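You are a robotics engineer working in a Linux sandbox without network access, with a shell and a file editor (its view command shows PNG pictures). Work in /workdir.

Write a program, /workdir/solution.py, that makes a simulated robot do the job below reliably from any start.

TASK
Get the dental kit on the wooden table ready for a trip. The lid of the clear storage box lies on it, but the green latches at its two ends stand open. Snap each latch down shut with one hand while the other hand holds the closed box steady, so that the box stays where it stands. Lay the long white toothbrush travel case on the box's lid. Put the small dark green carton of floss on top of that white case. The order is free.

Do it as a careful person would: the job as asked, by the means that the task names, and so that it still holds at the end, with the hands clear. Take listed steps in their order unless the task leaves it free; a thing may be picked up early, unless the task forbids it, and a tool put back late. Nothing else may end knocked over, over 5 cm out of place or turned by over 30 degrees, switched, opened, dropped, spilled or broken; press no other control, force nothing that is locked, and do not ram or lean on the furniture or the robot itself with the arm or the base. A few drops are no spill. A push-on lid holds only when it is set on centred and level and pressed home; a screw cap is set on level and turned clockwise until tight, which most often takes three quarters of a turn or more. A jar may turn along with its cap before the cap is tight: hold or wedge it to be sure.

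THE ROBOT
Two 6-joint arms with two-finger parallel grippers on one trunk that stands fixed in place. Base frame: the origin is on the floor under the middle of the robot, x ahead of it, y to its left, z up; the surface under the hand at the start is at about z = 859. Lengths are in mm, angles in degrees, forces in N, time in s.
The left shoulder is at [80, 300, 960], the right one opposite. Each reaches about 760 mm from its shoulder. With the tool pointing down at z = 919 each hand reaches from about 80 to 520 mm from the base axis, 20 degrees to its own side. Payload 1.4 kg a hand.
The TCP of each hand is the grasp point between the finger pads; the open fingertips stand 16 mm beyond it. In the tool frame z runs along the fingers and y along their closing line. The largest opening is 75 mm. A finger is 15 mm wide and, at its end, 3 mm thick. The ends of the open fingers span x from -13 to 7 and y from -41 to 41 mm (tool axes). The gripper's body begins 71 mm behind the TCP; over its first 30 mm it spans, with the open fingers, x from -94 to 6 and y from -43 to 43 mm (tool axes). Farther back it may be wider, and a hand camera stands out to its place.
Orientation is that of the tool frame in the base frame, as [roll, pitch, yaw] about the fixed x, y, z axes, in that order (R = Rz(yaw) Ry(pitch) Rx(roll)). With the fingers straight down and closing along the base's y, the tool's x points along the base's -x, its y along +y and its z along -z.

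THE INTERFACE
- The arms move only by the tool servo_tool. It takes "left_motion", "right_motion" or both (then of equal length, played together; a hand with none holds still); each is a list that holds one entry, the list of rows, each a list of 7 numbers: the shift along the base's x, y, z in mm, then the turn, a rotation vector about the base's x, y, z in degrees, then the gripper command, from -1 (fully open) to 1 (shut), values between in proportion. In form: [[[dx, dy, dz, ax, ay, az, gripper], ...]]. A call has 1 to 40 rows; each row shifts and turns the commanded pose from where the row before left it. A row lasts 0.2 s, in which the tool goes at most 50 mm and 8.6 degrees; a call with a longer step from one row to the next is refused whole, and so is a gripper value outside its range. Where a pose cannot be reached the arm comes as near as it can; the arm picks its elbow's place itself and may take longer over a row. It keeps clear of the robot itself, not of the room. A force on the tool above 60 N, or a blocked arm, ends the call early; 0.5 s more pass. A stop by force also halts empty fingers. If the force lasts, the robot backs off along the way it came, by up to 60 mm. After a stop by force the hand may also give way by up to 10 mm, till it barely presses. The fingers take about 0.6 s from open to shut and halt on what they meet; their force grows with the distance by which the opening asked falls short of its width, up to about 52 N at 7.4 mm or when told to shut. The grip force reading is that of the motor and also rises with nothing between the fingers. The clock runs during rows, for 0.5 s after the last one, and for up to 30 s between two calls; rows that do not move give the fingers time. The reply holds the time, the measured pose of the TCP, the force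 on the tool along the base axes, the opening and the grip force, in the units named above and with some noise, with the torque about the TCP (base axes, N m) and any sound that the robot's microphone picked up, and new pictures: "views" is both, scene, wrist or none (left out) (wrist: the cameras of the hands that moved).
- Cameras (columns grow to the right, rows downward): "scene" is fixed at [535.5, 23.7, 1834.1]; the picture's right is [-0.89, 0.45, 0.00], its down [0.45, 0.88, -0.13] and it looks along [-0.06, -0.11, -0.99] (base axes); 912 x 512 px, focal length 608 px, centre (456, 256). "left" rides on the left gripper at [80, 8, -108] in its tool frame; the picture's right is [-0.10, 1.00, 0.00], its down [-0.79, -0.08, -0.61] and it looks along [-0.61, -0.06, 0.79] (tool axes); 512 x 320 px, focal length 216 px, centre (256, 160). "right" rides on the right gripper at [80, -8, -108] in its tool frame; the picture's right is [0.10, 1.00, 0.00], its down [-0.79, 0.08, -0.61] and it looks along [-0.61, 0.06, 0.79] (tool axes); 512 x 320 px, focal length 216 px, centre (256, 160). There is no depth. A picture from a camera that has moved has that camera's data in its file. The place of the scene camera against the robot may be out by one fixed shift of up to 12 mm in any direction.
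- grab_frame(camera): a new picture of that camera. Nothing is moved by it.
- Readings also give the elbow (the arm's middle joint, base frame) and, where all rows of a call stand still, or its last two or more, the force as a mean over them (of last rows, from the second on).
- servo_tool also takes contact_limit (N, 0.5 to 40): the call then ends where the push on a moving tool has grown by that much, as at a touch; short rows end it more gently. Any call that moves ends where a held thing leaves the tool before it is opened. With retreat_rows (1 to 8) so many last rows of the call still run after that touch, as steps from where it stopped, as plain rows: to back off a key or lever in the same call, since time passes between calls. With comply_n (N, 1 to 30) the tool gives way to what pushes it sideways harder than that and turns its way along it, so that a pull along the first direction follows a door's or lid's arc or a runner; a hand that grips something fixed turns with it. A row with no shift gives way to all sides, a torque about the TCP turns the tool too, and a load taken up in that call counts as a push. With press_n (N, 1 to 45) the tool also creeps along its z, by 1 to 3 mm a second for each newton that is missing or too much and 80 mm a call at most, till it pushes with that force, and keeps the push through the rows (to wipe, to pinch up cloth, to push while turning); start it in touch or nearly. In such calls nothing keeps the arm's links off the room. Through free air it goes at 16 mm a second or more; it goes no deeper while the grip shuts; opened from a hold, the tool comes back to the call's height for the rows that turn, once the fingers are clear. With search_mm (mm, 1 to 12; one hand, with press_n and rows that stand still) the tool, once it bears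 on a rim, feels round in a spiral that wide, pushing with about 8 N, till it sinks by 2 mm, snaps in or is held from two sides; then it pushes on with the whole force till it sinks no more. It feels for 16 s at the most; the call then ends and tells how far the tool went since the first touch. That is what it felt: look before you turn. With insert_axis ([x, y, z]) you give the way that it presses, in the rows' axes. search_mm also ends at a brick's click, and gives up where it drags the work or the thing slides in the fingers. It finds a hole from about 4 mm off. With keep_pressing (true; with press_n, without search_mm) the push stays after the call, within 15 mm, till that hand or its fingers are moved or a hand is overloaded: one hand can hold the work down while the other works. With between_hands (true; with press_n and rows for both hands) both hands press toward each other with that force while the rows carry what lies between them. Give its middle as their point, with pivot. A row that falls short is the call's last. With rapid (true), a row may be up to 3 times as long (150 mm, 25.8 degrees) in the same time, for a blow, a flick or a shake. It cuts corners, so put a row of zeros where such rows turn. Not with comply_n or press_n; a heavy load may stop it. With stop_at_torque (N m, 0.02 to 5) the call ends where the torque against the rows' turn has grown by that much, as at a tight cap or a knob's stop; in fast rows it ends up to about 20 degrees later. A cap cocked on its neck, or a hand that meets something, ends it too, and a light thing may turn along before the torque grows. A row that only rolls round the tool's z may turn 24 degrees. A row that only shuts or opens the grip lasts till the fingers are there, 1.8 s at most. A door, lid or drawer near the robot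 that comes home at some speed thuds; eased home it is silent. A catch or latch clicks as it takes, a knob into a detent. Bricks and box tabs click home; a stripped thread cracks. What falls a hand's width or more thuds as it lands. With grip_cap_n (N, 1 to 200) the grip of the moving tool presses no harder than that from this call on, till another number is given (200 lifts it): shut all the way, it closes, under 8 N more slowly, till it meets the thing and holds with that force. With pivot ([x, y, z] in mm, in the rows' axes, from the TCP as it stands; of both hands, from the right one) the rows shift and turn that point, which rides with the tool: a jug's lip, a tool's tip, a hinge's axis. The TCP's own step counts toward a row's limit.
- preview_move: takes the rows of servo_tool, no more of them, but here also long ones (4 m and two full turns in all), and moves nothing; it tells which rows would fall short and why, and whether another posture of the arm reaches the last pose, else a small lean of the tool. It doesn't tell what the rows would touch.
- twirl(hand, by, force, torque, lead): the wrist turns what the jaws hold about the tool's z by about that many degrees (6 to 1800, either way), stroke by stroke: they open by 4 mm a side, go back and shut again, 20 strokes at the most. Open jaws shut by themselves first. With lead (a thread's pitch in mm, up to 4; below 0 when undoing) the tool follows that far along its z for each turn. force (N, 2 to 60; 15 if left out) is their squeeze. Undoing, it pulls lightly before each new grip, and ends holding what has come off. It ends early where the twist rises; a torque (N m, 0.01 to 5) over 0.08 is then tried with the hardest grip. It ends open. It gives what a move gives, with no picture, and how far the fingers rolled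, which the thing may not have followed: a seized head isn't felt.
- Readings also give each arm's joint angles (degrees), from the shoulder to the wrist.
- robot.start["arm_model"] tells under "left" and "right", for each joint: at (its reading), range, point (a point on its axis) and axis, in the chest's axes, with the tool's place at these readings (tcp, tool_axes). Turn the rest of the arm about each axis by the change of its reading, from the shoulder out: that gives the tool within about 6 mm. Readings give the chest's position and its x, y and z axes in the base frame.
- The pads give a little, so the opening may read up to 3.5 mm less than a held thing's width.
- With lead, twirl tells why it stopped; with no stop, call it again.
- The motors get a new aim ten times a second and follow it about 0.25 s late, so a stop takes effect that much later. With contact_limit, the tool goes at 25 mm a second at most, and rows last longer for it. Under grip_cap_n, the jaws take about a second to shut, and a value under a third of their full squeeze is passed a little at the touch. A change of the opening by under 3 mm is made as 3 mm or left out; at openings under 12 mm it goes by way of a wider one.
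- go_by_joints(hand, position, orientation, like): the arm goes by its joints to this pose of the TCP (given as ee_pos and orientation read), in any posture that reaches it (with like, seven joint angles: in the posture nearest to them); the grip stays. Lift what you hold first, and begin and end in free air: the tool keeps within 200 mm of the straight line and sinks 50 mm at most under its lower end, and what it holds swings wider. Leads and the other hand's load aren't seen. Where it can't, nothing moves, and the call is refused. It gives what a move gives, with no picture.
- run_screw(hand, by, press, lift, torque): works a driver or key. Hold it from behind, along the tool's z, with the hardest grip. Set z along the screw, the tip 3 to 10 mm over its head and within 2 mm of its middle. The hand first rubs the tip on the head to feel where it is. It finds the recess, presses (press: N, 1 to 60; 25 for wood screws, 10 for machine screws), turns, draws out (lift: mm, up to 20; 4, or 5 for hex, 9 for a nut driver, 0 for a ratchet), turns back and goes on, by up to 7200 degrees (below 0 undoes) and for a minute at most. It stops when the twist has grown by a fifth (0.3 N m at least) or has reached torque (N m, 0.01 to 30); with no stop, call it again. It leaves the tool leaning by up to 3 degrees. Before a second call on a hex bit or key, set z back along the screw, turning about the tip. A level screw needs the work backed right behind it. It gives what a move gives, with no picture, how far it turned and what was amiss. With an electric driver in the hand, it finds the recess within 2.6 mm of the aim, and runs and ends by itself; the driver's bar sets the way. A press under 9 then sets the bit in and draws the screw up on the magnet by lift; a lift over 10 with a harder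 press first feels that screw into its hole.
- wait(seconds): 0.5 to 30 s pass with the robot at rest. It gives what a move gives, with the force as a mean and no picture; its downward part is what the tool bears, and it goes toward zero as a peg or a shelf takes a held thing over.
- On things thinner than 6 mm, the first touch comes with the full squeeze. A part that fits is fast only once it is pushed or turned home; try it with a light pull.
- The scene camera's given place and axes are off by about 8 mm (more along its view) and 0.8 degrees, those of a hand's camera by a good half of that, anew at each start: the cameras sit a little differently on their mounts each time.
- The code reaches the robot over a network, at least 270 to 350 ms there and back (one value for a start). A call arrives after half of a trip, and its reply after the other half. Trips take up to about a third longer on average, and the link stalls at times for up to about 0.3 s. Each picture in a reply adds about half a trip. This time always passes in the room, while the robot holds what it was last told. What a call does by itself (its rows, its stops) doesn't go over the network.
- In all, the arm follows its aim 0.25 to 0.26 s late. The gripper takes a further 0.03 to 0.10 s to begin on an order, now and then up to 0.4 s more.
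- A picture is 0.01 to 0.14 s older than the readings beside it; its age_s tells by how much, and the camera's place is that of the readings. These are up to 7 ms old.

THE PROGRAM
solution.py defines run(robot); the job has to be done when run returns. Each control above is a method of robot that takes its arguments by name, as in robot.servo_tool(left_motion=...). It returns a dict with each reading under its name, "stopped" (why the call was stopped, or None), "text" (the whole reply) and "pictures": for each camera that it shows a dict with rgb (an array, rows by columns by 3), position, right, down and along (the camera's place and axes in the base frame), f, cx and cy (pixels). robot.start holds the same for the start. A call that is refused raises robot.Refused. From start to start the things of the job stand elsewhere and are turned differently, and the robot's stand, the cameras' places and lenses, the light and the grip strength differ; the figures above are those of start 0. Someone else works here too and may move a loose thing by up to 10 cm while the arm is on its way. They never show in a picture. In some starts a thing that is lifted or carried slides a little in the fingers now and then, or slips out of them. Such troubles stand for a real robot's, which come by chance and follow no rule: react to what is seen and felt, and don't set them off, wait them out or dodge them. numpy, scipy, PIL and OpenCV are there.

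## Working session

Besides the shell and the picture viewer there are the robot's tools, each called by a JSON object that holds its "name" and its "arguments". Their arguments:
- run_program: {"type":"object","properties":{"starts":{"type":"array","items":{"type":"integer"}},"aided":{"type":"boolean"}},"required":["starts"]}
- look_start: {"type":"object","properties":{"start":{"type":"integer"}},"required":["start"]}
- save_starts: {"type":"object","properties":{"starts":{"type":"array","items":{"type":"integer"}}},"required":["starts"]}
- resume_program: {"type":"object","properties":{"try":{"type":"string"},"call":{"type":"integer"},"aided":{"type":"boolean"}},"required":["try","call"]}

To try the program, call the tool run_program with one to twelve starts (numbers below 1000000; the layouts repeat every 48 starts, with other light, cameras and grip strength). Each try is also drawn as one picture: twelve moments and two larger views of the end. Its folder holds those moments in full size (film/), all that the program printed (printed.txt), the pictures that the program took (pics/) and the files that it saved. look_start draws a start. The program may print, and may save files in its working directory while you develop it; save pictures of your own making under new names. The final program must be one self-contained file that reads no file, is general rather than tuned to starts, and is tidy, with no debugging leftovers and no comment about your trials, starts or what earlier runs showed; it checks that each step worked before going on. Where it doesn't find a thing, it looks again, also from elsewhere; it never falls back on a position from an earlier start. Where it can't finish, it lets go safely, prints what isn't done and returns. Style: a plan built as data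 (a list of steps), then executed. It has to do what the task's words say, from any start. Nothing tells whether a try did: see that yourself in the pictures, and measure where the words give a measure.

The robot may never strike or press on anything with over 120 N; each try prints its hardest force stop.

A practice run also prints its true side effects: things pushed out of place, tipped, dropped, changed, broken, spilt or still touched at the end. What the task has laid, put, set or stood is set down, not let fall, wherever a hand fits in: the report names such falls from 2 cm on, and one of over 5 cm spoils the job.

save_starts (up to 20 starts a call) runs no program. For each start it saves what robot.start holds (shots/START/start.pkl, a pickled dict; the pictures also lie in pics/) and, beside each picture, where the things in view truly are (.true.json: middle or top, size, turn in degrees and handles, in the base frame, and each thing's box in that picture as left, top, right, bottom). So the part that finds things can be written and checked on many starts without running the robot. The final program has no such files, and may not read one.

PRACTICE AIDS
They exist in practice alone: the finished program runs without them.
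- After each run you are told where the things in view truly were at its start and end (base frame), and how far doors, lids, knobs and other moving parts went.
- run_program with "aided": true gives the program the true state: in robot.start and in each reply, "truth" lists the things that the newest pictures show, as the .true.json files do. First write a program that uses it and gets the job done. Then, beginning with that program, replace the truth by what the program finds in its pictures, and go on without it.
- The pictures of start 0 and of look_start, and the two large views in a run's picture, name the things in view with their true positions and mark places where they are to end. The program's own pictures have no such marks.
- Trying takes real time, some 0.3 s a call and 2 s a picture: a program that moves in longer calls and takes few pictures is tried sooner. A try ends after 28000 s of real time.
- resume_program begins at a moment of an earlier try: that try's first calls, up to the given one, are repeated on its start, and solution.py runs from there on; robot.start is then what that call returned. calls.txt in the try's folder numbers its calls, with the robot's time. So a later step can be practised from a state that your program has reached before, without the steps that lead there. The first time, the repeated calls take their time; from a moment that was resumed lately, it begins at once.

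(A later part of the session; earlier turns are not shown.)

```bash
cd /workdir && cat src/c_motion.py && cat dev/mk.sh && cat dev/ed.py
```

```text
# ---------------------------------------------------------------- choosing poses

ROUGH_HAND = np.array([(0, 0, 4, 14), (-12, 0, -22, 28), (-22, 0, -66, 40), (-68, 36, -66, 34), (-68, -36, -66, 34),
                       (-44, 0, -122, 38), (40, 0, -122, 20), (88, 0, -119, 28)], float)
ELBOW_ROOM = np.r_[np.zeros(len(ROUGH_HAND) + 4), 10, 20, 30, 30, 20]   # which the robot keeps free of the other arm
TRUNK = np.array([20.0, 0, 700]), np.eye(3), np.array([240.0, 900, 220])
FIRM_PUSH = 32                         # the push on a latch that poses are chosen for
TIP_HALF = np.array([5.3, 1.5, 2])     # half the size of a fingertip
PICK_BACKOFF = (90, 35, 0)      # along the fingers: the far look, the near look, the grasp


def leaning(rows):
    """Tool axes from rows of (lean about x, lean about y, roll)."""
    return spin(rows[..., :3] * [1, 1, 0]) @ rot(Z, rows[..., 2]) @ DOWN


def latch_forces(outward, push, slant=0):
    """The pushing and the holding hand's forces. The holder bears down hard, so that neither its own tip
    nor the box slides, and shares the push with the table."""
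    hold, against = min(20 + 1.4 * push, 48), np.interp(push, (7, 30, 50), (0, 18, 27))
    return -push * (outward + 0.2 * Z), against * outward + np.sqrt(hold ** 2 - against ** 2) * (slant - Z)


@dataclass
class Latching:
    """How the hands share the work on a latch."""
    latch: str
    pusher: str
    holder: str
    finger: int                 # 0 for both together, 1 or -1 for one of the open ones
    push: np.ndarray            # the pusher's leaning and its shift along the hinge
    hold: np.ndarray            # the holder's leaning and its place from the hinge


class Planner:
    """Chooses true joint angles that reach a goal with room to spare."""

    def __init__(self, world):
        self.world, self.arms = world, world.arms
        self.wariness = 0       # further room between the arms

    def strain(self, hand, q, margin=8):
        """Cost of coming near the joints' limits."""
        arm, reading = self.arms[hand], q - self.world.joint_error(hand)
        left = np.minimum(reading - arm.low, arm.high - reading)
        return (0.1 * over(margin - left) ** 2 + 20 * over(-left)).sum(-1)

    def gaps(self, hand, q, balls, but=()):
        """The arm's distance from the table, from the robot's trunk and from each thing."""
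        centres, radii = self.arms[hand].balls(q, balls)
        distances = [centres[..., 2] - self.world.top("table")]
        distances += [block_distance(centres, block) for block in (TRUNK, *self.world.obstacles(but).values())]
        return np.stack([(distance - radii).min(-1) for distance in distances], -1)

    def arm_gap(self, hand, q, other_q):
        own, own_radii = self.arms[hand].balls(q, ROUGH_HAND)
        other, radii = self.arms[OTHER[hand]].balls(other_q, ROUGH_HAND)
        between = cdist(own.reshape(-1, 3), other.reshape(-1, 3)) - np.resize(radii + ELBOW_ROOM, other.size // 3)
        return (between.min(-1).reshape(own.shape[:-1]) - own_radii - ELBOW_ROOM).min(-1) - self.wariness

    def crowding(self, hand, q, balls, but=()):
        """Cost of a working pose near the table or near things; the fingertips may go nearer than the rest."""
        tips = balls[:, 2] > -20
        near, rest = self.gaps(hand, q, balls[tips], but), self.gaps(hand, q, balls[~tips], but)
        return (over(9 - near[..., 1:]) ** 2).sum(-1) + 0.5 * (over(12 - rest) ** 2).sum(-1)

    def load(self, hand, opening):
        """The balls of a hand together with points over what it holds."""
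        balls = hand_balls(opening)
        for name, thing in self.world.things.items():
            if thing.support == hand:
                origin, axes, size = self.world.block(name)
                points = np.vstack([BRICK * size * [1, share, 1] for share in (0.15, 0.45, 0.75, 1)])
                balls.append(np.c_[placed(points, origin, axes), np.zeros(len(points))])
        return np.vstack(balls)

    def route(self, hand, start, goal, opening, other_q):
        """A smooth path of joint angles that keeps away from the things and from the other arm."""
        arm, balls = self.arms[hand], self.load(hand, opening)
        way, error = np.linspace(0, 1, 15)[:, None], self.world.joint_error(hand)
        line = start + (arm.within_reach(goal - error) + error - start) * way ** 2 * (3 - 2 * way)

        def paths(rows):
            return line + 3 * way * (1 - way) * ((1 - way) * rows[..., None, :6] + way * rows[..., None, 6:])

        def gaps(q):
            return np.concatenate([self.gaps(hand, q, balls), self.arm_gap(hand, q, other_q)[..., None]], -1)

        def cost(rows):
            q = paths(rows)
            length = norm(np.diff(arm.pose(q)[0], axis=-2)) + 2 * norm(np.diff(q, axis=-2))
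            return (over(wanted - gaps(q)) ** 2).sum((-1, -2)) + self.strain(hand, q).sum(-1) + 0.5 * length.sum(-1)

        free, tcp = gaps(line), arm.pose(line)[0]
        wanted = np.minimum(32, np.minimum(*(free[k] + 0.35 * norm(tcp - tcp[k])[:, None] for k in (0, -1))))
        if (free > wanted - 3).all():
            return line
        path = paths(minimise(cost, np.zeros(12), np.tile([25, 35, 35, 35, 25, 25], 2), 240, 10)[0])
        if (gaps(path) < np.minimum(free[[0, -1]].min(0), 5) - 4).any():
            raise Trouble(f"no free way for the {hand} hand")
        return path

    def getting_clear(self, hand, start, opening, room):
        """A short path that takes a hand, and what it holds, so far from the table and from all things."""
        arm, balls, way = self.arms[hand], self.load(hand, opening), np.linspace(0.25, 1, 4)[:, None]
        tcp, axes = arm.pose(start)
        wanted = room - over(room - self.gaps(hand, start, balls)) * (1 - way)

        def cost(ends):
            there, turned = arm.pose(ends)
            gaps = self.gaps(hand, start + (ends - start)[:, None] * way, balls)
            return ((over(wanted - gaps) ** 2).sum((1, 2)) + (norm((there - tcp) * [2, 2, 1]) / 6) ** 2
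                    + 3000 * ((turned - axes) ** 2).sum((1, 2)) + 10 * self.strain(hand, ends))

        return start + (minimise(cost, start, np.full(6, 18), 800, 12)[0] - start) * way

    def view(self, hand, points, other_q, distance, seen_from=()):
        """A pose from which the hand's camera has these points in view, away from earlier viewpoints."""
        arm, (mount, mount_axes) = self.arms[hand], self.world.mounts[hand]

        def cost(q):
            tcp, axes = arm.pose(q)
            eye = tcp + axes @ mount
            local = (points - eye[:, None]) @ axes @ mount_axes
            across, down = np.degrees([abs(np.arctan2(local[..., 0], local[..., 2])),
                                       np.arctan2(local[..., 1], local[..., 2])])
            hidden = over(across, 42) + over(abs(down), 30) + over(np.minimum(down + 9, 34 - across + 0.4 * down))
            sight = eye - points.mean(0)
            return ((hidden ** 2).mean(-1) + ((norm(sight) - distance) / 20) ** 2 + 40 * (1 - unit(sight)[:, 2])
                    + sum(over(160 - norm(eye - earlier)) ** 2 / 300 for earlier in seen_from) + self.strain(hand, q, 12)
                    + (over(65 - self.gaps(hand, q, self.load(hand, 75))) ** 2).sum(-1)
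                    + over(60 - self.arm_gap(hand, q, other_q)) ** 2 + 15 * (1 + axes[:, 2, 2]) + (q[:, 5] / 50) ** 2)

        return minimise(cost, [20, 15, 85, 30, 90, 0], [45, 50, 55, 52, 45, 100])[0]

    def latch_stroke(self, hand, latch, finger, rows, depth=20, overshoot=0):
        """Joint angles that take a fingertip from above an open latch round with it till it is down.
        rows: leaning and shift along the hinge."""
        origin, axes = self.world.hinge(latch)
        tool = leaning(rows)[..., None, :, :]
        way = np.array([(0, 16, 30), (0, 16, 30), (0, 17, 10), (0, 16.5, -6), (0, 14, 3 - depth),
                        (0, LATCH_PLATE[1][2] - overshoot, -depth)])
        tips = origin + (way + rows[..., None, 3:] * X) @ axes.T
        tips[..., :1, :] += 22 * (Z - tool[..., 2])
        corner = fingertip(finger) - TIP_HALF * np.tanh(4 * axes[:, 1] @ tool)
        return self.arms[hand].solve(tips - apply(tool, corner), tool)

    def lid_touch(self, hand, latch, rows):
        """Joint angles that bring the shut fingertips down on the lid; rows: leaning and place from the hinge."""
        origin, axes = self.world.hinge(latch)
        tool = leaning(rows)[..., None, :, :]
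        tips = origin + rows[..., None, 3:] @ axes.T[:2] + np.outer(np.array([40, 18, 0]) + HINGE_INSET[1] + 3, Z)
        return self.arms[hand].solve(tips - tool @ fingertip(0), tool)

    def touch_cost(self, hand, latch, finger, q, force):
        """Cost of strokes q that end with a fingertip, and nothing else, pushing on the box."""
        arm, balls, tip = self.arms[hand], np.vstack(hand_balls(75 * abs(finger))), fingertip(finger)
        tcp, tool = arm.pose(q[:, -1])
        centres = placed(balls[:, :3], tcp, tool)
        origin, axes, size = self.world.block("box")
        tub, lid = (origin, axes, size - 10 * Y), (origin + (size[2] - 11) * Z, axes, np.r_[size[:2] + [10, 0], 11])
        from_box = np.minimum(block_distance(centres, tub), block_distance(centres, lid)) - balls[:, 3]
        from_latch = block_distance(centres, self.world.plate(latch, 0)) - balls[:, 3]
        higher = centres[..., 2] - (tcp + tool @ tip)[:, 2:]
        too_near = np.maximum(np.minimum(0.12 * norm(balls[:, :3] - tip) - 1, 10) - from_box,
                              np.minimum(0.2 * higher - 0.5, 10) - from_latch)
        return (self.strain(hand, q).max(-1) + 0.2 * self.strain(hand, arm.pushing(q[:, -1], tip, force), 3)
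                + 100 * over(arm.wind_up(q[:, -1], tip, force), 0.7) ** 2
                + 3 * over(too_near).max(-1) ** 2 + 15 * (1 + tool[:, 2, 2])
                + self.crowding(hand, q[:, -1], balls, ("box", latch)))

    def latch_push(self, hand, latch, finger, other_q):
        """The best way for this finger to push a latch, leaving room for the other arm: cost and row."""
        force = latch_forces(self.world.hinge(latch)[1][:, 1], FIRM_PUSH)[0]

        def cost(rows):
            q = self.latch_stroke(hand, latch, finger, rows)
            return (self.touch_cost(hand, latch, finger, q, force) + (rows[:, 3] / 12) ** 2 + 5 * abs(finger)
                    + 0.15 * over(50 - self.arm_gap(hand, q[:, ::5], other_q)).max(-1))

        return minimise(cost, np.zeros(4), [85, 85, 180, 24], 3000, 10)[::-1]

    def box_hold(self, hand, latch, line, other_q, other_aim):
        """The best way to hold the box against a push at this place along the hinge: cost and row.
        The other arm goes through other_q and is commanded as far as other_aim."""
        force = latch_forces(self.world.hinge(latch)[1][:, 1], FIRM_PUSH)[1]

        def cost(rows):
            q = self.lid_touch(hand, latch, rows)
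            aim, up = self.arms[hand].pushing(q[:, -1], fingertip(0), force), leaning(rows)[:, 2]
            return (self.touch_cost(hand, latch, 0, q, force) + 0.02 * over(20 - self.arm_gap(hand, aim, other_aim)) ** 2
                    + 0.3 * over(30 - self.arm_gap(hand, q[:, ::2], other_q)).max(-1) ** 2
                    + 1000 * (over(abs(up[:, 1]), 0.4) ** 2 + over(-up[:, 0], 0.1) ** 2)    # both pads' ends are to bear
                    + ((rows[:, 3] - line) / 12) ** 2 + ((rows[:, 4] + 165) / 30) ** 2)

        return minimise(cost, [0, 0, 0, 0, -155], [65, 65, 180, 50, 65], 3000)[::-1]

    def latching(self, latch):
        """The best way to share a latch between the hands."""
        force, ways = latch_forces(self.world.hinge(latch)[1][:, 1], FIRM_PUSH)[0], []
        for pusher, holder in OTHER.items():
            unhindered = self.lid_touch(holder, latch, self.box_hold(holder, latch, 0, PARKED, PARKED)[1])[-1]
            (cost, push), finger = min(((self.latch_push(pusher, latch, finger, unhindered), finger)
                                        for finger in (0, 1, -1)), key=lambda way: way[0][0])
            stroke = self.latch_stroke(pusher, latch, finger, push)
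            aim = self.arms[pusher].pushing(stroke[-1], fingertip(finger), force)
            hold_cost, hold = self.box_hold(holder, latch, push[3], stroke[[0, 2, -1]], aim)
            ways.append((cost + 0.5 * hold_cost, Latching(latch, pusher, holder, finger, push, hold)))
        return min(ways, key=lambda way: way[0])[1]

    def setting_down(self, hand, target, grip, rows, heights, tilt=0):
        """Joint angles that hold a thing at these heights over a target, its far side tilted up by so much.
        grip: the thing's foot and axes in the tool frame; rows: (across, along, turn) on the target."""
        origin, axes, size = self.world.block(target)
        tool = rot(Z, heading(axes[:, 0]) + rows[..., 2]) @ np.swapaxes(grip[1], -1, -2)
        tool = rot(unit(np.cross(origin - self.arms[hand].base, Z)), tilt) @ tool
        tcp = origin + rows[..., :2] @ axes.T[:2] + size[2] * Z - apply(tool, grip[0])
        return self.arms[hand].solve(tcp[..., None, :] + np.outer(heights, Z), tool[..., None, :, :])

    def setting_cost(self, hand, name, target, grip, rows, balls):
        q = self.setting_down(hand, target, grip, rows, (30, 0))
        cost = self.strain(hand, q).max(-1) + self.crowding(hand, q[:, 1], balls[balls[:, 2] < -20], (name,))
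        askew = abs((rows[:, 2] + 90) % 180 - 90)
        if target != "box":
            return cost + (askew / 25) ** 2 + (rows[:, 1] / 15) ** 2
        origin, axes, _ = self.world.block(target)
        from_other = norm((origin + rows[:, :2] @ axes.T[:2] - self.arms[OTHER[hand]].base)[:, :2])
        return (cost + (askew / 12) ** 2 + (rows[:, 0] / 10) ** 2 + (rows[:, 1] / 10) ** 2
                + (over(from_other, 540) / 20) ** 2)

    def setting(self, hand, name, target):
        """The best row for setting down what the hand holds."""
        origin, axes, size = self.world.block(name)
        balls = np.vstack(hand_balls(min(abs(axes[1]) @ size + 20, 75)))
        return minimise(lambda rows: self.setting_cost(hand, name, target, (origin, axes), rows, balls),
                        [0, 0, 0], LEEWAY[target], 1000)[0]

    def lowering(self, hand, name, target, row, heights):
        """Joint angles that hold what is in the hand over its target, as level as the arm's reach allows."""
        tilts = np.arange(0, 12, 0.5)
        ways = self.setting_down(hand, target, self.world.block(name), row, heights, tilts)
        return ways[np.argmin(self.strain(hand, ways).max(-1) + tilts ** 2 / 2)]

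    def grip(self, name, quarter, rows):
        """A thing's foot and axes in the tool frame, and the opening that goes round it.
        rows: (tilt about the closing line, roll and turn against the thing, shift along the gripped faces)."""
        size = self.world.block(name)[2]
        tool = rot(Z, 90 * quarter + rows[..., 2]) @ rot(X, rows[..., 1]) @ rot(Y, rows[..., 0]) @ DOWN
        opening = min(size[1 - quarter % 2] + SPARE_OPENING[name], 75)
        height = 4.5 + 5.5 * abs(tool[..., 2, 0]) + over(opening / 2 * abs(tool[..., 2, 1]), 2.5)
        middle = rows[..., 3:4] * rot(Z, 90 * quarter)[:, 0] + size[2] / 2 * Z
        tip = middle + tool[..., 2] * ((height - size[2] / 2) / tool[..., 2, 2])[..., None]
        axes = np.swapaxes(tool, -1, -2)
        return (FINGER[0, 0] * Z - apply(axes, tip), axes), opening

    def taking(self, hand, name, grip):
        """Joint angles that approach a thing and end with it at this place in the tool frame."""
        origin, axes, _ = self.world.block(name)
        tool = (axes @ np.swapaxes(grip[1], -1, -2))[..., None, :, :]
        return self.arms[hand].solve(origin - apply(tool, grip[0][..., None, :] + np.outer(PICK_BACKOFF, Z)), tool)

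    def transfer(self, hand, name, target, quarter):
        """The best grasp from one side that also lets the hand set the thing on its target: cost and row."""
        length = self.world.block(name)[2][quarter % 2]

        def cost(rows):
            grip, opening = self.grip(name, quarter, rows)
            balls, q = np.vstack(hand_balls(opening)), self.taking(hand, name, grip)
            return (self.strain(hand, q).max(-1) + self.crowding(hand, q, balls, (name,)).max(-1)
                    + self.crowding(hand, q[:, 2], balls[balls[:, 2] < -70])
                    + self.setting_cost(hand, name, target, grip, rows[:, 4:], balls)
                    + ((rows[:, :4] / [18, 2, 3, length / 16]) ** 2).sum(-1) + opening / 2.5)

        def best(skew, handicap):
            row, least = minimise(cost, np.zeros(7), [55, skew, skew, 0.3 * length, *LEEWAY[target]], 2400, 10)
            return least + handicap, row

        return min(best(0, 0), best(20, 25), key=lambda way: way[0]) if name in FRAIL else best(20, 0)


# ---------------------------------------------------------------- moving

class Body:
    """Drives the arms by joint angles; keeps the newest readings, and whether the last move made a click."""
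    FRICTION = np.array([0.17, 0.73, 0.45, 0.32, 0.3, 0.24])    # degrees by which a moving joint trails

    def __init__(self, robot):
        self.robot, self.clicked = robot, False
        self.arms = {hand: Arm(hand, robot.start) for hand in HANDS}
        shots = self.read(robot.start)
        self.world = World(self.arms, shots)
        for hand in HANDS:
            self.world.observe(shots[hand])
        self.command, self.adrift = dict(self.joints), set()
        self.aim = dict.fromkeys(HANDS, 75)
        self.lead = {hand: np.zeros(6) for hand in HANDS}

    def read(self, reply):
        self.joints = {hand: np.delete(np.array(reply[hand + "_joint angles"], float), 2) for hand in HANDS}
        self.openings = {hand: reply[hand + "_gripper_width"] for hand in HANDS}
        self.squeezes = {hand: reply[hand + "_grasp_force"] for hand in HANDS}
        self.clicked |= any(line.startswith("heard") and "click" in line for line in reply["text"].splitlines())
        return {camera: Shot(camera, picture, self.joints, self.openings)
                for camera, picture in (reply.get("pictures") or {}).items()}

    def true(self, hand):
        return self.joints[hand] + self.world.joint_error(hand)

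    def place(self, hand):
        return self.arms[hand].pose(self.true(hand))[0]

    def holds(self, hand):
        return self.openings[hand] > 8 and self.squeezes[hand] > 0.6

    def anchor(self, hand):
        """Rows are relative, so after a stop the commanded pose has to be made known again."""
        tcp, axes = self.arms[hand].pose(self.command[hand])
        try:
            reply = self.robot.go_by_joints(hand=hand, position=tcp.tolist(), like=np.insert(self.command[hand], 2, 0).tolist(),
                                            orientation=Rotation.from_matrix(axes).as_euler("xyz", degrees=True).tolist())
        except self.robot.Refused:
            return
        self.read(reply)
        if reply["stopped"]:
            self.command[hand] = self.joints[hand]
        else:
            self.adrift.remove(hand)

    def drive(self, commands, step=30, rest=0, and_back=False, **options):
        """Send the hands through lists of commanded joint angles, by at most step mm a row, and rest for some rows."""
        for hand in sorted(self.adrift):
            self.anchor(hand)
        self.clicked = False
        paths = {hand: np.vstack([self.command[hand], np.clip(path, self.arms[hand].low - [0, 0, 4, 0, 0, 0] + 0.5,
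                                                              self.arms[hand].high - 0.5)])
                 for hand, path in commands.items()}

        def rows(hand, q):
            tcp, axes = self.arms[hand].pose(q)
            turns = Rotation.from_matrix(axes[1:] @ np.swapaxes(axes[:-1], 1, 2)).as_rotvec()
            return np.c_[np.diff(tcp, axis=0), np.degrees(turns), np.full(len(turns), 1 - self.aim[hand] / 37.5)]

        def along(path, marks):
            return np.stack([np.interp(marks, np.arange(len(path)), column) for column in path.T], -1)

        count = len(next(iter(paths.values())))
        marks = np.linspace(0, count - 1, 20 * count - 19)
        fine = np.array([rows(hand, along(path, marks)) for hand, path in paths.items()])
        need = np.maximum(norm(fine[..., :3]) / step, norm(fine[..., 3:6]) / min(7.5, step / 2)).max(0)
        run = np.r_[0, np.cumsum(need + 1e-9)]
        marks = np.interp(np.linspace(0, run[-1], int(run[-1]) + 2), run, marks)
        marks = np.r_[marks, [marks[-1]] * rest, marks[-2::-1] if and_back else []]
        for first in range(0, len(marks) - 1, 40):
            pieces = {hand: along(path, marks[first:first + 41]) for hand, path in paths.items()}
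            reply = self.robot.servo_tool(**{hand + "_motion": [rows(hand, q).tolist()] for hand, q in pieces.items()},
                                          **options)
            shots = self.read(reply)
            if reply["stopped"] or "out of reach" in reply["text"]:
                self.command.update({hand: self.joints[hand] for hand in paths})
                self.adrift.update(paths)
                raise Trouble(f"a move ended early ({reply['stopped'] or 'out of reach'})")
            self.command.update({hand: q[-1] for hand, q in pieces.items()})
        return shots

    def follow(self, hand, path, step=30, within=None):
        """Move through true joint angles, then correct till within so many mm."""
        arm, correction = self.arms[hand], 0
        path = arm.within_reach(np.atleast_2d(path) - self.world.joint_error(hand))
        for _ in range(3):
            commands, last = [], self.joints[hand]
            for q in path:
                moving = abs(q - last) > 0.08
                self.lead[hand] = lead = np.where(moving, np.sign(q - last) * self.FRICTION, self.lead[hand])
                commands += ([] if commands else [last + lead]) + [q + lead + correction]
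                last = np.where(moving, q, last)
            self.drive({hand: commands}, step, rest=1)
            if within is None or norm(arm.pose(path[-1])[0] - arm.pose(self.joints[hand])[0]) < within:
                return
            path, correction = path[-1:], correction + 0.5 * (path[-1] - self.joints[hand])

    def pressing(self, hand, finger, force, utmost=0.65):
        """The command under which a fingertip pushes on what it touches, within this share of the widest lead."""
        arm, q, tip = self.arms[hand], self.joints[hand], fingertip(finger)
        return {hand: [arm.pushing(q, tip, force / max(1, arm.wind_up(q, tip, force) / utmost))]}

    def fingers(self, hand, opening, **options):
        self.aim[hand] = min(opening, 75)
        self.drive({hand: [self.command[hand]]}, rest=3, **options)

    def pinch(self, hand, width):
        """Close the fingers on a frail thing, a millimetre farther each time, till they just hold it.
        They are exact only in moves of several millimetres, asked a little short of a whole number."""
        for _ in range(8):
            self.fingers(hand, min(self.openings[hand], width + 2) + 7)
            with suppress(Trouble):     # so light a touch may come and go, which ends the call
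                self.fingers(hand, self.openings[hand] - 7.7)
            if self.squeezes[hand] >= PINCH_FORCE:
                return

    def shoot(self, camera):
        hand = camera if camera in HANDS else HANDS[0]
        return self.drive({hand: [self.command[hand]]}, views="wrist" if camera in HANDS else "scene")[camera]
cd /workdir; cat src/[a-d]_*.py > solution.py; [ "$1" = final ] || cat dev/hook.py >> solution.py; python3 -m py_compile solution.py
import glob
def sub(f,*pairs):
    f=glob.glob('/workdir/src/'+f+'_*.py')[0] if len(f)==1 else f; s=open(f).read()
    for a,b in zip(pairs[::2],pairs[1::2]):
        if isinstance(a,tuple):
            assert s.count(a[0])==1,(f,a,s.count(a[0])); i=s.index(a[0]); j=s.index(a[1],i+1) if a[1] else len(s); s=s[:i]+b+s[j:]
        else:
            assert s.count(a)==1,(f,a,s.count(a)); s=s.replace(a,b)
    open(f,'w').write(s)
```

```bash
cd /workdir && cat src/b_vision.py && cat dev/hook.py
```

```text
# ---------------------------------------------------------------- seeing

OUTLINE_POINTS = 56
WOOD = np.array([0.75, 0.60, 0.38])
# After balancing on the wood: the hue, the departures from it and the saturations at which likeness is 0 and 1.
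COLOURS = dict(box=(76, (27, 15), (0.36, 0.58)), floss=(137, (42, 24), (0.28, 0.56)),
               shaded_floss=(112, (50, 34), (0.15, 0.35)),
               lozenges=(4, (18, 10), (0.58, 0.76)), tester=(44, (15, 7), (0.6, 0.76)))


def sample(image, pixels):
    """The image's values at pixels (..., 2) that lie between the grid's points."""
    flat = pixels.reshape(len(pixels), -1, 2).astype(np.float32)
    values = cv2.remap(image, flat, None, cv2.INTER_LINEAR, borderMode=cv2.BORDER_REPLICATE)
    return values.reshape(pixels.shape[:-1] + image.shape[2:])


def fill_hull(image, pixels, value):
    if len(pixels):
        hull = cv2.convexHull(np.clip(pixels * 8, -8e4, 8e4).astype(np.int32))
        cv2.fillConvexPoly(image, hull, value, shift=3)


def match(evidence, outlines, rim):
    """At each pixel: how well the evidence fills these outlines, laid around it, and ends there."""
    half = np.minimum(abs(np.vstack(outlines)).max(0) + rim + 1, 400).astype(int)
    inside = np.zeros(2 * half[::-1] + 1, np.float32)
    for outline in outlines:
        fill_hull(inside, outline + half, 1)
    around = cv2.dilate(inside, cv2.getStructuringElement(cv2.MORPH_ELLIPSE, (2 * rim + 1,) * 2)) - inside
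    kernel = 0.6 * inside / (inside.sum() + 1) - 0.4 * around / (around.sum() + 1)
    return cv2.filter2D(evidence, -1, kernel, borderType=cv2.BORDER_CONSTANT)


class Shot:
    """A picture with the readings at its time, and how much each pixel looks like each thing."""

    def __init__(self, camera, picture, joints, openings):
        self.camera, self.joints, self.openings = camera, joints, openings
        self.origin = np.array(picture["position"])
        self.axes = Rotation.from_matrix(np.c_[picture["right"], picture["down"], picture["along"]]).as_matrix()
        self.focal, self.middle = picture["f"], np.array([picture["cx"], picture["cy"]]) - 0.5
        rgb = cv2.GaussianBlur(np.asarray(picture["rgb"], np.float32) / 255, (0, 0), 0.6)
        hue, saturation, value = cv2.split(cv2.cvtColor(rgb, cv2.COLOR_RGB2HSV))
        wood = rgb[(abs(hue - 39) < 17) & (abs(saturation - 0.55) < 0.2) & (value > 0.3)]
        if len(wood) > 2000:
            rgb *= WOOD / np.median(wood[wood[:, 0] >= np.median(wood[:, 0])], 0)
        hue, saturation, value = cv2.split(cv2.cvtColor(rgb, cv2.COLOR_RGB2HSV))
        self.tones = np.sqrt(rgb)
        self.likeness = {}
        for name, (middle, departures, saturations) in COLOURS.items():
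            like = (ramp(abs((hue - middle + 180) % 360 - 180), *departures) * ramp(saturation, *saturations)
                    * ramp(value, 0.04, 0.1))
            self.likeness[name] = cv2.morphologyEx(like, cv2.MORPH_CLOSE, np.ones((5, 5)))
        shaded = 0.42 * self.likeness.pop("shaded_floss") * ramp(value, 0.58, 0.45)
        self.likeness["floss"] = np.maximum(self.likeness["floss"], shaded)
        self.likeness["case"] = ramp(saturation, 0.42, 0.25) * ramp(value, 0.25, 0.42)
        if camera == "scene":
            self.likeness["case"] *= 0.5 + 0.5 * ramp(value, 0.62, 0.8)
        self.likeness["fingers"] = ramp(value, 0.42, 0.24)


@dataclass
class Thing:
    support: str = "table"      # the table, another thing or a hand
    attitude: np.ndarray = field(default_factory=lambda: np.eye(3))


@dataclass
class Fit:
    share: float                # of the visible outline that lies on edges in the picture
    weakest: float              # the same of the whole outline, for the part that has least of it
    cover: float                # how much of the thing's colour there is inside it
    surprise: float             # squared standard deviations from what was believed
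    mean: np.ndarray
    covariance: np.ndarray

    def good(self, share=0.58, cover=0.22):
        return bool(self.share > share and self.cover > cover and self.surprise < 30)

    def merit(self):
        return self.share - 0.01 * self.surprise


class World:
    """What is believed about the things, the cameras and the joints. Methods that take a state
    work on stacks of states as well."""

    def __init__(self, arms, shots):
        self.arms, self.things, self.mounts = arms, {}, {}
        sizes = dict(table=1, scene=8, **{name: 1 for name in LATCH_END}, **{name: 9 for name in SIZES})
        for hand in HANDS:
            sizes.update({hand: 8, hand + " joints": 6, hand + " slack": 6})
        sizes["shade"] = 1
        ends = np.cumsum(list(sizes.values()))
        self.at = {name: np.arange(end - size, end) for (name, size), end in zip(sizes.items(), ends)}
        self.mean, self.covariance = np.zeros(ends[-1]), np.zeros((ends[-1], ends[-1]))
        self.assume(self.at["table"], TABLE_HEIGHT, 8)
        # A camera's errors: shift, turn, focal length, and the pixels by which outlines swell.
        self.assume(self.at["scene"], 0, [10, 10, 12, 0.7, 0.7, 0.7, 0.005, 0.4])
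        for name, size in SIZES.items():
            self.assume(self.at[name][6:], size, np.array(size) * (0.01 if name == "box" else 0.025))
        for name in LATCH_END:
            self.assume(self.at[name], 90, 3)
        for hand, arm in arms.items():
            shot = shots[hand]
            q = shot.joints[hand]
            tcp, axes = arm.pose(q)
            self.mounts[hand] = (shot.origin - tcp) @ axes, axes.T @ shot.axes
            self.assume(self.at[hand], 0, [3.5, 3.5, 3.5, 0.5, 0.5, 0.5, 0.008, 0.4])
            # The joints are off by degrees, yet together they move the tool by millimetres only.
            lever = (arm.pose(q + np.eye(6))[0] - tcp) / 9
            block = np.ix_(*[self.at[hand + " joints"]] * 2)
            self.covariance[block] = np.linalg.inv(np.diag(np.array([1, 2.5, 3, 3.5, 2, 2]) ** -2) + lever @ lever.T)

    def assume(self, index, mean, deviation):
        """Start some entries of the state afresh."""
        self.mean[index] = mean
        self.covariance[index] = self.covariance[:, index] = 0
        self.covariance[index, index] = np.square(deviation)

    def get(self, name, state=None):
        return (self.mean if state is None else state)[..., self.at[name]]

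    def joint_error(self, hand, state=None):
        return self.get(hand + " joints", state) + self.get(hand + " slack", state)

    def top(self, name, state=None):
        if name == "table":
            return self.get(name, state)[..., 0]
        values = self.get(name, state)
        return self.top(self.things[name].support, state) + values[..., 2] + values[..., 8]

    def block(self, name, state=None, joints=None):
        """Middle of the foot, axes and size of a thing; of a held one in the tool frame, unless joints are given."""
        thing, values = self.things[name], self.get(name, state)
        origin, axes = values[..., :3], spin(values[..., 3:6]) @ thing.attitude
        if thing.support not in HANDS:
            origin = origin + self.top(thing.support, state)[..., None] * Z
        elif joints:
            tcp, tool = self.tool(thing.support, joints, state)
            origin, axes = tcp + apply(tool, origin), tool @ axes
        return origin, axes, values[..., 6:]

    def tool(self, hand, joints, state=None):
        return self.arms[hand].pose(joints[hand] + self.joint_error(hand, state))

    def hinge(self, latch, state=None):
        """A latch's hinge: its middle, and axes with x along it, y away from the box and z up."""
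        origin, axes, size = self.block("box", state)
        axes = axes * [LATCH_END[latch], LATCH_END[latch], 1]
        return origin + apply(axes, size * [0, 0.5, 1] - [0, *HINGE_INSET]), axes

    def plate(self, latch, angle):
        """The block of a latch that stands open by this angle."""
        (origin, axes), (low, high) = self.hinge(latch), np.array(LATCH_PLATE)
        axes = axes @ rot(X, angle - 90)
        return origin + axes @ [0, (low[1] + high[1]) / 2, low[2]], axes, high - low

    def obstacles(self, but=()):
        """Blocks around all that lies about, by name."""
        blocks = {name: self.block(name) for name, thing in self.things.items() if thing.support not in HANDS}
        if "box" in blocks:
            blocks.update({latch: self.plate(latch, self.get(latch)[0]) for latch in LATCH_END})
        return {name: block for name, block in blocks.items() if name not in but}

    def beneath(self, name, places):
        """What a thing would lie on at each of these places."""
        supports = np.full(places.shape[:-1], "table")
        for below in takewhile(name.__ne__, ("box", "case")):
            if below in self.obstacles():
                origin, axes, size = self.block(below)
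                supports[(abs((places - origin)[..., :2] @ axes[:2, :2]) < size[:2] / 2).all(-1)] = below
        return supports

    def lay(self, name, support, place, yaw, doubt):
        """Believe that a thing lies on a support, at about this place and turn."""
        self.things[name] = Thing(support, rot(Z, yaw))
        self.assume(self.at[name][:6], [*place[:2], 0, 0, 0, 0], [doubt, doubt, 0.5, 0.3, 0.3, min(doubt, 10)])

    def hold(self, name, hand, joints):
        """Believe that a thing is held midway between the fingers."""
        (origin, axes, _), (tcp, tool) = self.block(name), self.tool(hand, joints)
        foot, axes = (origin - tcp) @ tool, tool.T @ axes
        across = axes[:, abs(axes[1]).argmax()]
        foot[1] -= foot @ across / across[1]
        self.things[name] = Thing(hand, axes)
        self.assume(self.at[name][:6], [*foot, 0, 0, 0], [2, 1, 2, 3, 3, 3])

    def doubt(self, name, deviation):
        """Allow for a thing having shifted and turned by about this much."""
        index = self.at[name][:6]
        self.covariance[index, index] += np.square(deviation)

    def points(self, part, shot, state=None):
        """The corners of a part; of a finger, the line that the hand's camera sees as its outline."""
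        if part in LATCH_END:
            origin, axes = self.hinge(part, state)
            return placed(corners(*LATCH_PLATE), origin, axes @ rot(X, self.get(part, state)[..., 0] - 90))
        if part in SIZES:
            origin, axes, size = self.block(part, state, shot.joints)
            return placed((BAR if part == "case" else BRICK) * size[..., None, :], origin, axes)
        z, back, front, thick = FINGER.T
        line = np.vstack([np.c_[front, thick, z][-2::-1], np.c_[back, 0 * z, z][:-3]])
        line = (line + Y * shot.openings[shot.camera] / 2) * [1, 1 if part == "finger A" else -1, 1]
        return placed(line, *self.tool(shot.camera, shot.joints, state))

    def camera(self, shot, state=None):
        error = self.get(shot.camera, state)
        origin, axes = self.mounts.get(shot.camera, (shot.origin, shot.axes))
        origin, axes = origin + error[..., :3], spin(error[..., 3:6]) @ axes
        if shot.camera in HANDS:
            tcp, tool = self.tool(shot.camera, shot.joints, state)
            origin, axes = tcp + apply(tool, origin), tool @ axes
        return origin, axes, shot.focal * (1 + error[..., 6])

    def project(self, points, shot, state=None):
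        """Pixels and depths of points."""
        origin, axes, focal = self.camera(shot, state)
        local = (points - origin[..., None, :]) @ axes
        return local[..., :2] / np.maximum(local[..., 2:], 5) * focal[..., None, None] + shot.middle, local[..., 2]

    def clear_of_robot(self, shot):
        """1 where no part of the robot may be in the picture, else 0."""
        clear = np.zeros(shot.tones.shape[:2], np.float32)
        clear[3:-3, 3:-3] = 1
        rays = unit(np.vstack([corners((-1, -1, -1), (1, 1, 1)), np.eye(3), -np.eye(3)]))
        for hand, arm in self.arms.items():
            groups = hand_balls(shot.openings[hand])
            centres, radii = arm.balls(shot.joints[hand] + self.joint_error(hand), np.vstack(groups))
            shells = centres[:, None] + rays * (1.1 * radii + (1.5 if hand == shot.camera else 10))[:, None, None]
            *pieces, links = np.split(shells, np.cumsum([len(group) for group in groups]))
            pieces = pieces[:3] if hand == shot.camera else pieces + [links[k:k + 2] for k in range(len(links) - 1)]
            for piece in pieces:
                pixels, depth = self.project(piece.reshape(-1, 3), shot)
                fill_hull(clear, pixels[depth > 10], 0)
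        return clear

    def clear_view(self, part, shot):
        """1 where nothing may stand before the part in the picture, else 0."""
        if part.startswith("finger"):
            return np.ones(shot.tones.shape[:2], np.float32)
        clear, eye = self.clear_of_robot(shot), self.camera(shot)[0]
        middle = self.points(part, shot).mean(0)
        for other in [*self.things, *(LATCH_END if "box" in self.things else ())]:
            points = self.points(other, shot)
            if other == "box" and part in LATCH_END:
                points = points - 12 * Z
            origin, axes, size = self.obstacles()[other] if other in LATCH_END else self.block(other, None, shot.joints)
            local = (points - origin) @ axes
            nearest = origin + axes @ np.clip((middle - origin) @ axes, local.min(0), local.max(0))
            if other != part and (eye - nearest) @ (nearest - middle) > 0:
                pixels, depth = self.project(points, shot)
                fill_hull(clear, pixels if depth.max() > 10 else [], 0)
        return clear

    def outline(self, part, shot, state):
        """Evenly spread places on a part's outline: their weights on its points, pixels and outward normals."""
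        pixels, depth = self.project(self.points(part, shot, state), shot, state)
        if part.startswith("finger"):
            first, second = np.arange(len(pixels) - 1), np.arange(1, len(pixels))
        else:
            first = cv2.convexHull(pixels.astype(np.float32), returnPoints=False).ravel()
            second = np.roll(first, -1)
        sides = pixels[second] - pixels[first]
        run = np.r_[0, np.cumsum(norm(sides))]
        way = (np.arange(OUTLINE_POINTS) + 0.5) / OUTLINE_POINTS * run[-1]
        k = np.searchsorted(run, way) - 1
        share = ((way - run[k]) / norm(sides)[k])[:, None]
        weights = np.eye(len(pixels))[first[k]] * (1 - share) + np.eye(len(pixels))[second[k]] * share
        places, normals = weights @ pixels, unit(sides[k])[:, ::-1] * [1, -1]
        normals *= np.sign(((places - pixels.mean(0)) * normals).sum())
        weights = weights / np.maximum(depth, 5)
        return weights / weights.sum(1, keepdims=True), places, normals

    def likely_shift(self, part, colour, shot, clear, states):
        """The shift in the picture that lays the part on its colour, within what the belief allows."""
        pixels = self.project(self.points(part, shot, states), shot, states)[0]
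< truncated lines 281-287 >
...)]

    @staticmethod
    def edges(places, normals, reach, colour, shot, clear):
        """Along each normal the best edge that has the colour inside: its pixel, whether one was found,
        and whether the place is in view."""
        steps = np.arange(-reach - 3, reach + 3.1, 0.5)
        lines = places[:, None] + steps[:, None] * normals[:, None]
        strip = lines[:, :, None] + (normals[:, ::-1] * [1, -1])[:, None, None] * np.array([[-1], [0], [1]])
        tones, likeness = sample(shot.tones, strip).mean(2), sample(shot.likeness[colour], strip).mean(2)
        k = np.arange(6, len(steps) - 6)
        inside, outside = (np.mean([likeness[:, k + side * d] for d in (3, 4, 5, 6)], 0) for side in (-1, 1))
        slope = norm(tones[:, k + 2] - tones[:, k - 2])
        score = slope * (0.2 + 0.2 * ramp(inside, 0.1, 0.5) + 0.6 * ramp(inside - outside, 0.05, 0.5))
        score *= ramp(inside - outside, -0.3, -0.05)
        best = (score * (1 - 0.4 * (steps[k] / reach) ** 2)).argmax(1)
        near = abs(np.arange(len(k)) - best[:, None]) <= 3
        peak = np.take_along_axis(score, best[:, None], 1)
        weights = over(score - 0.6 * peak) * near + 1e-9
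        found = places + normals * (weights @ steps[k] / weights.sum(1))[:, None]
        in_view = sample(clear, np.stack([places - 2 * normals, places + 2 * normals], 1)).min(1) > 0.9
        return found, in_view & (peak[:, 0] > 0.03) & (sample(clear, found[:, None])[:, 0] > 0.9), in_view

    def fit(self, name, shot, offset=0):
        """The belief as it would be with this thing's outline in this picture; None if that is out of view.
        The search for the outline starts offset pixels beside its likeliest place."""
        parts = dict(box=list(LATCH_END), fingers=["finger A", "finger B"]).get(name, [name])
        self.assume(self.at["shade"], 0, 1.2 * (name == "case"))    # which takes a rim off a round thing's outline
        values, vectors = np.linalg.eigh(self.covariance)
        root = (vectors * np.sqrt(over(values))).T
        nudges = np.vstack([np.zeros(len(root)), 1e-3 * root])
        views = {}
        for part in parts:
            if self.project(self.points(part, shot), shot)[1].min() > 15:
                clear = self.clear_view(part, shot)
                if sample(clear, self.outline(part, shot, self.mean)[1][:, None]).mean() > 0.3:
                    views[part] = clear, self.likely_shift(part, name, shot, clear, self.mean + nudges) + offset
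        if not views:
            return None
        change = np.zeros(len(root))
        for turn, (reach, tolerance) in enumerate(((7, 4), (6, 2.5), (4, 1.5), (3, 1))):
            targets = []
            for part, (clear, shift) in views.items():
                weights, places, normals = self.outline(part, shot, self.mean + change @ root)
                found, valid, in_view = self.edges(places + shift * (turn == 0), normals, reach, name, shot, clear)
                targets.append((part, weights[in_view], normals[in_view], found[in_view], valid[in_view]))
            valid = np.concatenate([target[-1] for target in targets])
            if len(valid) < 12:
                return None
            for _ in range(3):
                states, misses, noise = self.mean + change @ root + nudges, [], []
                for part, weights, normals, found, _ in targets:
                    pixels, depth = self.project(weights @ self.points(part, shot, states), shot, states)
                    scale = shot.focal / np.maximum(depth[0], 15)
                    swell = self.get(shot.camera, states)[:, 7:] - self.get("shade", states) * scale
                    misses.append(((pixels - found) * normals).sum(-1) + swell)
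                    noise.append(np.hypot(1.0, 0.6 * scale))
                misses = np.hstack(misses) / np.concatenate(noise)
                slopes = (misses[1:] - misses[0]) / 1e-3
                trust = 0.4 * valid / (1 + (misses[0] / tolerance) ** 2) ** 2
                information = (slopes * trust) @ slopes.T + np.eye(len(root))
                change -= np.linalg.solve(information, slopes @ (trust * misses[0]) + change)
        mean, colours = self.mean + change @ root, [0]
        for part, (clear, _) in views.items():
            inside = np.zeros_like(clear)
            fill_hull(inside, self.outline(part, shot, mean)[1], 1)
            colours.extend(shot.likeness[name][inside * clear > 0])
        hits = valid & (abs(misses[0]) < 1.3)
        owners = np.repeat(list(views), [len(target[-1]) for target in targets])
        return Fit(hits.mean(), min(hits[owners == part].sum() for part in parts) / OUTLINE_POINTS, np.mean(colours),
                   change @ change, mean, root.T @ np.linalg.solve(information, root))

    def loose_fits(self, name, shot):
        """Good fits, each after its merit, for a thing that has shifted a little or, seen from near, lies on another face."""
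        before, held, fits = (self.mean, self.covariance), self.things[name].support in HANDS, []
        shows_face = name != "box" and shot.camera in HANDS and not held
        for handicap, assumed in self.variants(name)[:None if shows_face else 1]:
            self.mean, self.covariance = before[0].copy(), before[1].copy()
            self.assume(*assumed)
            self.doubt(name, (7, 0, 6, 3, 12, 3) if held else (20, 20, 0, 0, 0, 10))
            fit = self.fit(name, shot)
            if fit and (fit.good(0.85) if handicap > 0 else fit.good()):
                fits.append((fit.merit() - handicap, fit))
        self.mean, self.covariance = before
        return fits

    def confirm(self, name, shot, may_have_moved=False):
        """Take in a thing's outline. True if it is about where believed, False if not, None if the view is too poor."""
        fit = self.fit(name, shot)
        if fit and fit.share < 0.72 and shot.camera in HANDS:
            others = (self.fit(name, shot, offset) for offset in ((5, 0), (-5, 0), (0, 5), (0, -5)))
            fit = next((other for other in others if other and other.good() and other.share > 0.78), fit)
        if fit and may_have_moved:
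            fit = max([(fit.merit() + 0.06, fit), *self.loose_fits(name, shot)], key=lambda entry: entry[0])[1]
        if not (fit and fit.good()):
            return False if fit and not fit.good(0.4, 0.1) else None
        if name in self.obstacles() and self.things[name].support != self.beneath(name, self.get(name, fit.mean)[:3]):
            return False
        self.mean, self.covariance = fit.mean, fit.covariance
        return True

    def observe(self, shot, loose=()):
        """Take in a picture, last of all the things that may have moved; tells of each what confirm tells."""
        if shot.camera in HANDS:
            self.assume(self.at[shot.camera + " slack"], 0, [0.25, 0.25, 0.3, 0.4, 0.4, 0.4])
            if shot.openings[shot.camera] > 70:
                self.confirm("fingers", shot)
        names = sorted(self.things, key=lambda name: (name in loose and name != "box", list(SIZES).index(name)))
        return {name: self.confirm(name, shot, name in loose) for name in names}

    def candidates(self, name, support, shot, yaws):
        """The likeliest places and turns of a thing on a support, from the picture seen as if from above."""
        cell = 3
        self.lay(name, support, (0, 0), 0, 0)
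        shapes = [self.points(part, shot) for part in (LATCH_END if name == "box" else [name])]
        grid = np.dstack(np.broadcast_arrays(*np.meshgrid(np.arange(200, 950, cell), np.arange(-600, 600, cell)),
                                             np.mean(shapes, (0, 1))[2]))
        pixels, depth = self.project(grid, shot)
        evidence = sample((2 * shot.likeness[name] - 1) * self.clear_of_robot(shot), pixels) * (depth > 20)
        scores = np.array([match(evidence, [(shape @ rot(Z, yaw).T)[:, :2] / cell for shape in shapes], 4)
                           for yaw in yaws])
        score, found = scores.max(0), []
        grazing = unit(self.camera(shot)[0] - grid)[..., 2] < 0.45
        score[grazing | (self.beneath(name, grid) != support)] = 0
        for _ in range(3):
            index = np.unravel_index(score.argmax(), score.shape)
            if score[index] > (0.45 if shot.camera in HANDS else 0.3):
                found.append((score[index], grid[index], yaws[scores[(slice(None), *index)].argmax()]))
            score[norm(grid - grid[index]) < 40] = 0
        return found

    def variants(self, name):
        """Ways in which a thing may be now, the believed one first: a handicap, and what to assume."""
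        variants = [(0, ([], 0, 0))]
        if name == "box":
            index = np.concatenate([self.at[latch] for latch in LATCH_END])
            variants += [(0.1, (index, angles, 20)) for angles in product((10, 80), repeat=2)]
        if name in CARRIED:
            small, middle, long = np.sort(self.get(name)[6:])
            faces = [(middle, long, small), (small, long, middle), (small, middle, long)][:3 if long < 70 else 2]
            variants += [(0.15 if size[2] > small else -0.1, (self.at[name][6:], size, 0.7))
                         for size in faces if size[2] != self.get(name)[8]]
        return variants

    def find(self, name, shot):
        """Search a picture for a thing, wherever and however it lay before."""
        before = best = self.mean.copy(), self.covariance.copy(), dict(self.things)
        last_yaw = heading(self.block(name)[1][:, 0]) if name in self.things else 0
        variants, turns, best_score = self.variants(name), [0], 0
        if shot.camera in HANDS:
            turns = range(0, 180, 30) if max(SIZES[name]) < 70 else (0, -10, 10)
        for support in ["table"] + [below for below in RAISED.get(name, ()) if below in self.obstacles()]:
            self.mean, self.covariance = before[0].copy(), before[1].copy()
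            candidates = self.candidates(name, support, shot, last_yaw + np.arange(-90, 90, 6))
            for (score, place, yaw), (handicap, assumed), turn in product(candidates, variants, turns):
                self.mean, self.covariance = before[0].copy(), before[1].copy()
                self.assume(*assumed)
                self.lay(name, support, place, yaw + turn, 60)
                fit = self.fit(name, shot)
                if fit and fit.good() and fit.share > 0.68 and fit.weakest > 0.27 and fit.cover > 0.46:
                    score += fit.merit() + 0.5 * fit.cover - handicap
                    if score > best_score:
                        best_score, best = score, (fit.mean, fit.covariance, dict(self.things))
        self.mean, self.covariance, self.things = best
        return best_score > 0

# ---- dev hook
import pickle, copy, time, traceback
_run=run
def run(robot):
    np.set_printoptions(suppress=True,precision=1,linewidth=250)
    L=open('log.txt','w'); D=[]; T={}; N=[0]; W=[None]; B=[None]; MV=[]
    def say(*a): print(*a,file=L,flush=True)
    def note(r):
        t=r.get('truth')
        if t:
            if isinstance(t,dict): t=t.get('things',t)
            T.update({x['name']:x for x in t})
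        for p in (r.get('pictures') or {}).values(): p['call']=N[0]
    class Proxy:
        start=robot.start; Refused=robot.Refused
        def __getattr__(s,k):
            def f(**kw):
                r=getattr(robot,k)(**kw); N[0]+=1; note(r)
                ex=[l for l in r['text'].split('\n') if l.startswith('heard') or 'reach' in l or 'stopp' in l or 'itself' in l]
                if ex or r['stopped']: say('   #%d'%N[0],r['stopped'],ex)
                MV.append((N[0],kw,{k:v for k,v in r.items() if k not in('pictures','truth')}))
                return r
            return f
    note(robot.start)
    def wrap(cls,name,before=None,after=None):
        f=getattr(cls,name)
        def g(s,*a,**k):
            if before: before(s,*a,**k)
            r=f(s,*a,**k)
            if after: after(r,s,*a,**k)
            return r
        setattr(cls,name,g)
    def meta(r,s,camera,picture,*a): s.meta={k:v for k,v in picture.items() if k!='rgb'}
    wrap(Shot,'__init__',None,meta)
    wrap(Body,'__init__',lambda s,*a:B.__setitem__(0,s))
    F=[]
    def snap(w): return w.mean.copy(),w.covariance.copy(),copy.deepcopy({k:vars(t) for k,t in w.things.items()})
    def pre(kind):
        def f(w,*a,**k):
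            W[0]=w; F.clear(); sh=[x for x in a if isinstance(x,Shot)][0]
            D.append(dict(kind=kind,args=[x for x in a if x is not sh],kw=k,shot=(sh.camera,sh.meta,sh.joints,sh.openings),before=snap(w),truth=dict(T),mounts=w.mounts))
        return f
    def post(r,w,*a,**k):
        d=D[-1]; d['after']=snap(w); c=d['shot'][0]; j=''
        if c in HANDS: j=w.tool(c,d['shot'][2])[0]-w.tool(c,d['shot'][2],d['before'][0])[0]
        say('  ',len(D)-1,d['kind'],'#%d'%d['shot'][1]['call'],c,d['args'],j,*(F if d['kind']!='find' else sorted([f for f in F if '!' not in f],key=lambda f:int(f[3:].split('/')[0]))[-2:]),r if d['kind']=='find' else '')
    wrap(World,'observe',pre('observe'),post); wrap(World,'find',pre('find'),post)
    wrap(World,'fit',None,lambda f,w,n,s,*a:f and F.append('%s%s%.0f/%.0f/%.0f'%(n[:2],' ' if f.good() else '!',f.share*100,f.cover*100,f.surprise)))
    for n in('survey','shut_latch','put','withdraw','make_safe','search','release'):
        if hasattr(Job,n): wrap(Job,n,lambda s,*a,n=n,**k:say(n,a,'#%d'%N[0],'cpu %.0f'%time.process_time()))
    wrap(Job,'check_held',lambda s,h,n:say('   width',s.body.openings[h],s.body.squeezes[h],'#%d'%N[0]))
    wrap(Planner,'transfer',None,lambda r,s,*a:r[0]<300 and say('   plan',a,round(r[0]),r[1]))
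    wrap(Planner,'latching',None,lambda r,s,*a:say('   plan',*vars(r).values()))
    wrap(Trouble,'__init__',lambda s,*a:say('TROUBLE',*a,'#%d'%N[0]))
    def fol(r,s,h,path,step=30,within=None,free=True):
        if step<=18: say('   go',h,'#%d'%N[0],'err',s.arms[h].pose(s.true(h))[0]-s.arms[h].pose(np.atleast_2d(path)[-1])[0],'F',np.array(MV[-1][2][h+'_force']))
    wrap(Body,'follow',None,fol)
    WAY=[None]
    wrap(Body,'fingers',None,lambda r,s,h,o,grip_cap_n=0:grip_cap_n<200 and say('   fingers',round(o,1),s.openings[h],s.squeezes[h]))
    def sn(s,way): WAY[0]=way
    wrap(Job,'snap_latch',sn)
    def lv(s,way): WAY[0]=None
    wrap(Job,'leave_latch',lv)
    def rd(r,s,reply):
        way=WAY[0]
        if way:
            o,A=s.world.hinge(way.latch); out=[]
            for h,f in((way.pusher,way.finger),(way.holder,0)):
                p,R=s.world.tool(h,s.joints); out+=[(p+R@(fingertip(f)-(h==way.pusher)*TIP_HALF*np.tanh(4*A[:,1]@R))-o)@A,(np.array(reply[h+'_force'])@A).round().astype(int)]
            say('   push #%d'%N[0],*out)
    wrap(Body,'read',None,rd)
    try: _run(Proxy())
    except Exception: say(traceback.format_exc()); raise
    finally:
        say('END #%d'%N[0],'cpu %.0f'%time.process_time()); pickle.dump((D,MV,{k:v for k,v in robot.start.items() if k!='pictures'}),open('dbg.pkl','wb'))
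```

```bash
cd /workdir && ls; ls -d */ | tail -5; cd dev && cat rep.py && python3 rep.py 069:171
```

```text
__pycache__
dev
pics
runs
shots
solution.py
src
start0
pics/
runs/
shots/
src/
start0/
from tk import *
import re
for r in sys.argv[1:]:
    d=rdir(r); L=open(d+'/log.txt').read().split('\n'); o=[]
    for l in L:
        if 'ended early' in l: continue
        if l.startswith(('TROUBLE','END','   #')) or 'Error' in l:
            l=re.sub(r"None |approached as far as the arm can: row \d+ |TROUBLE |[\[\]'\"]|heard: |; the commanded pose.*",'',l.strip()); o.append(l[:130])
    print('==',d[14:],*o[:12],sep=' | ')
== | 069_start171 | #31 click | #50 click | #97 stopped in row 1 (left hand): the held thing left the tool | END #135 cpu 56
```

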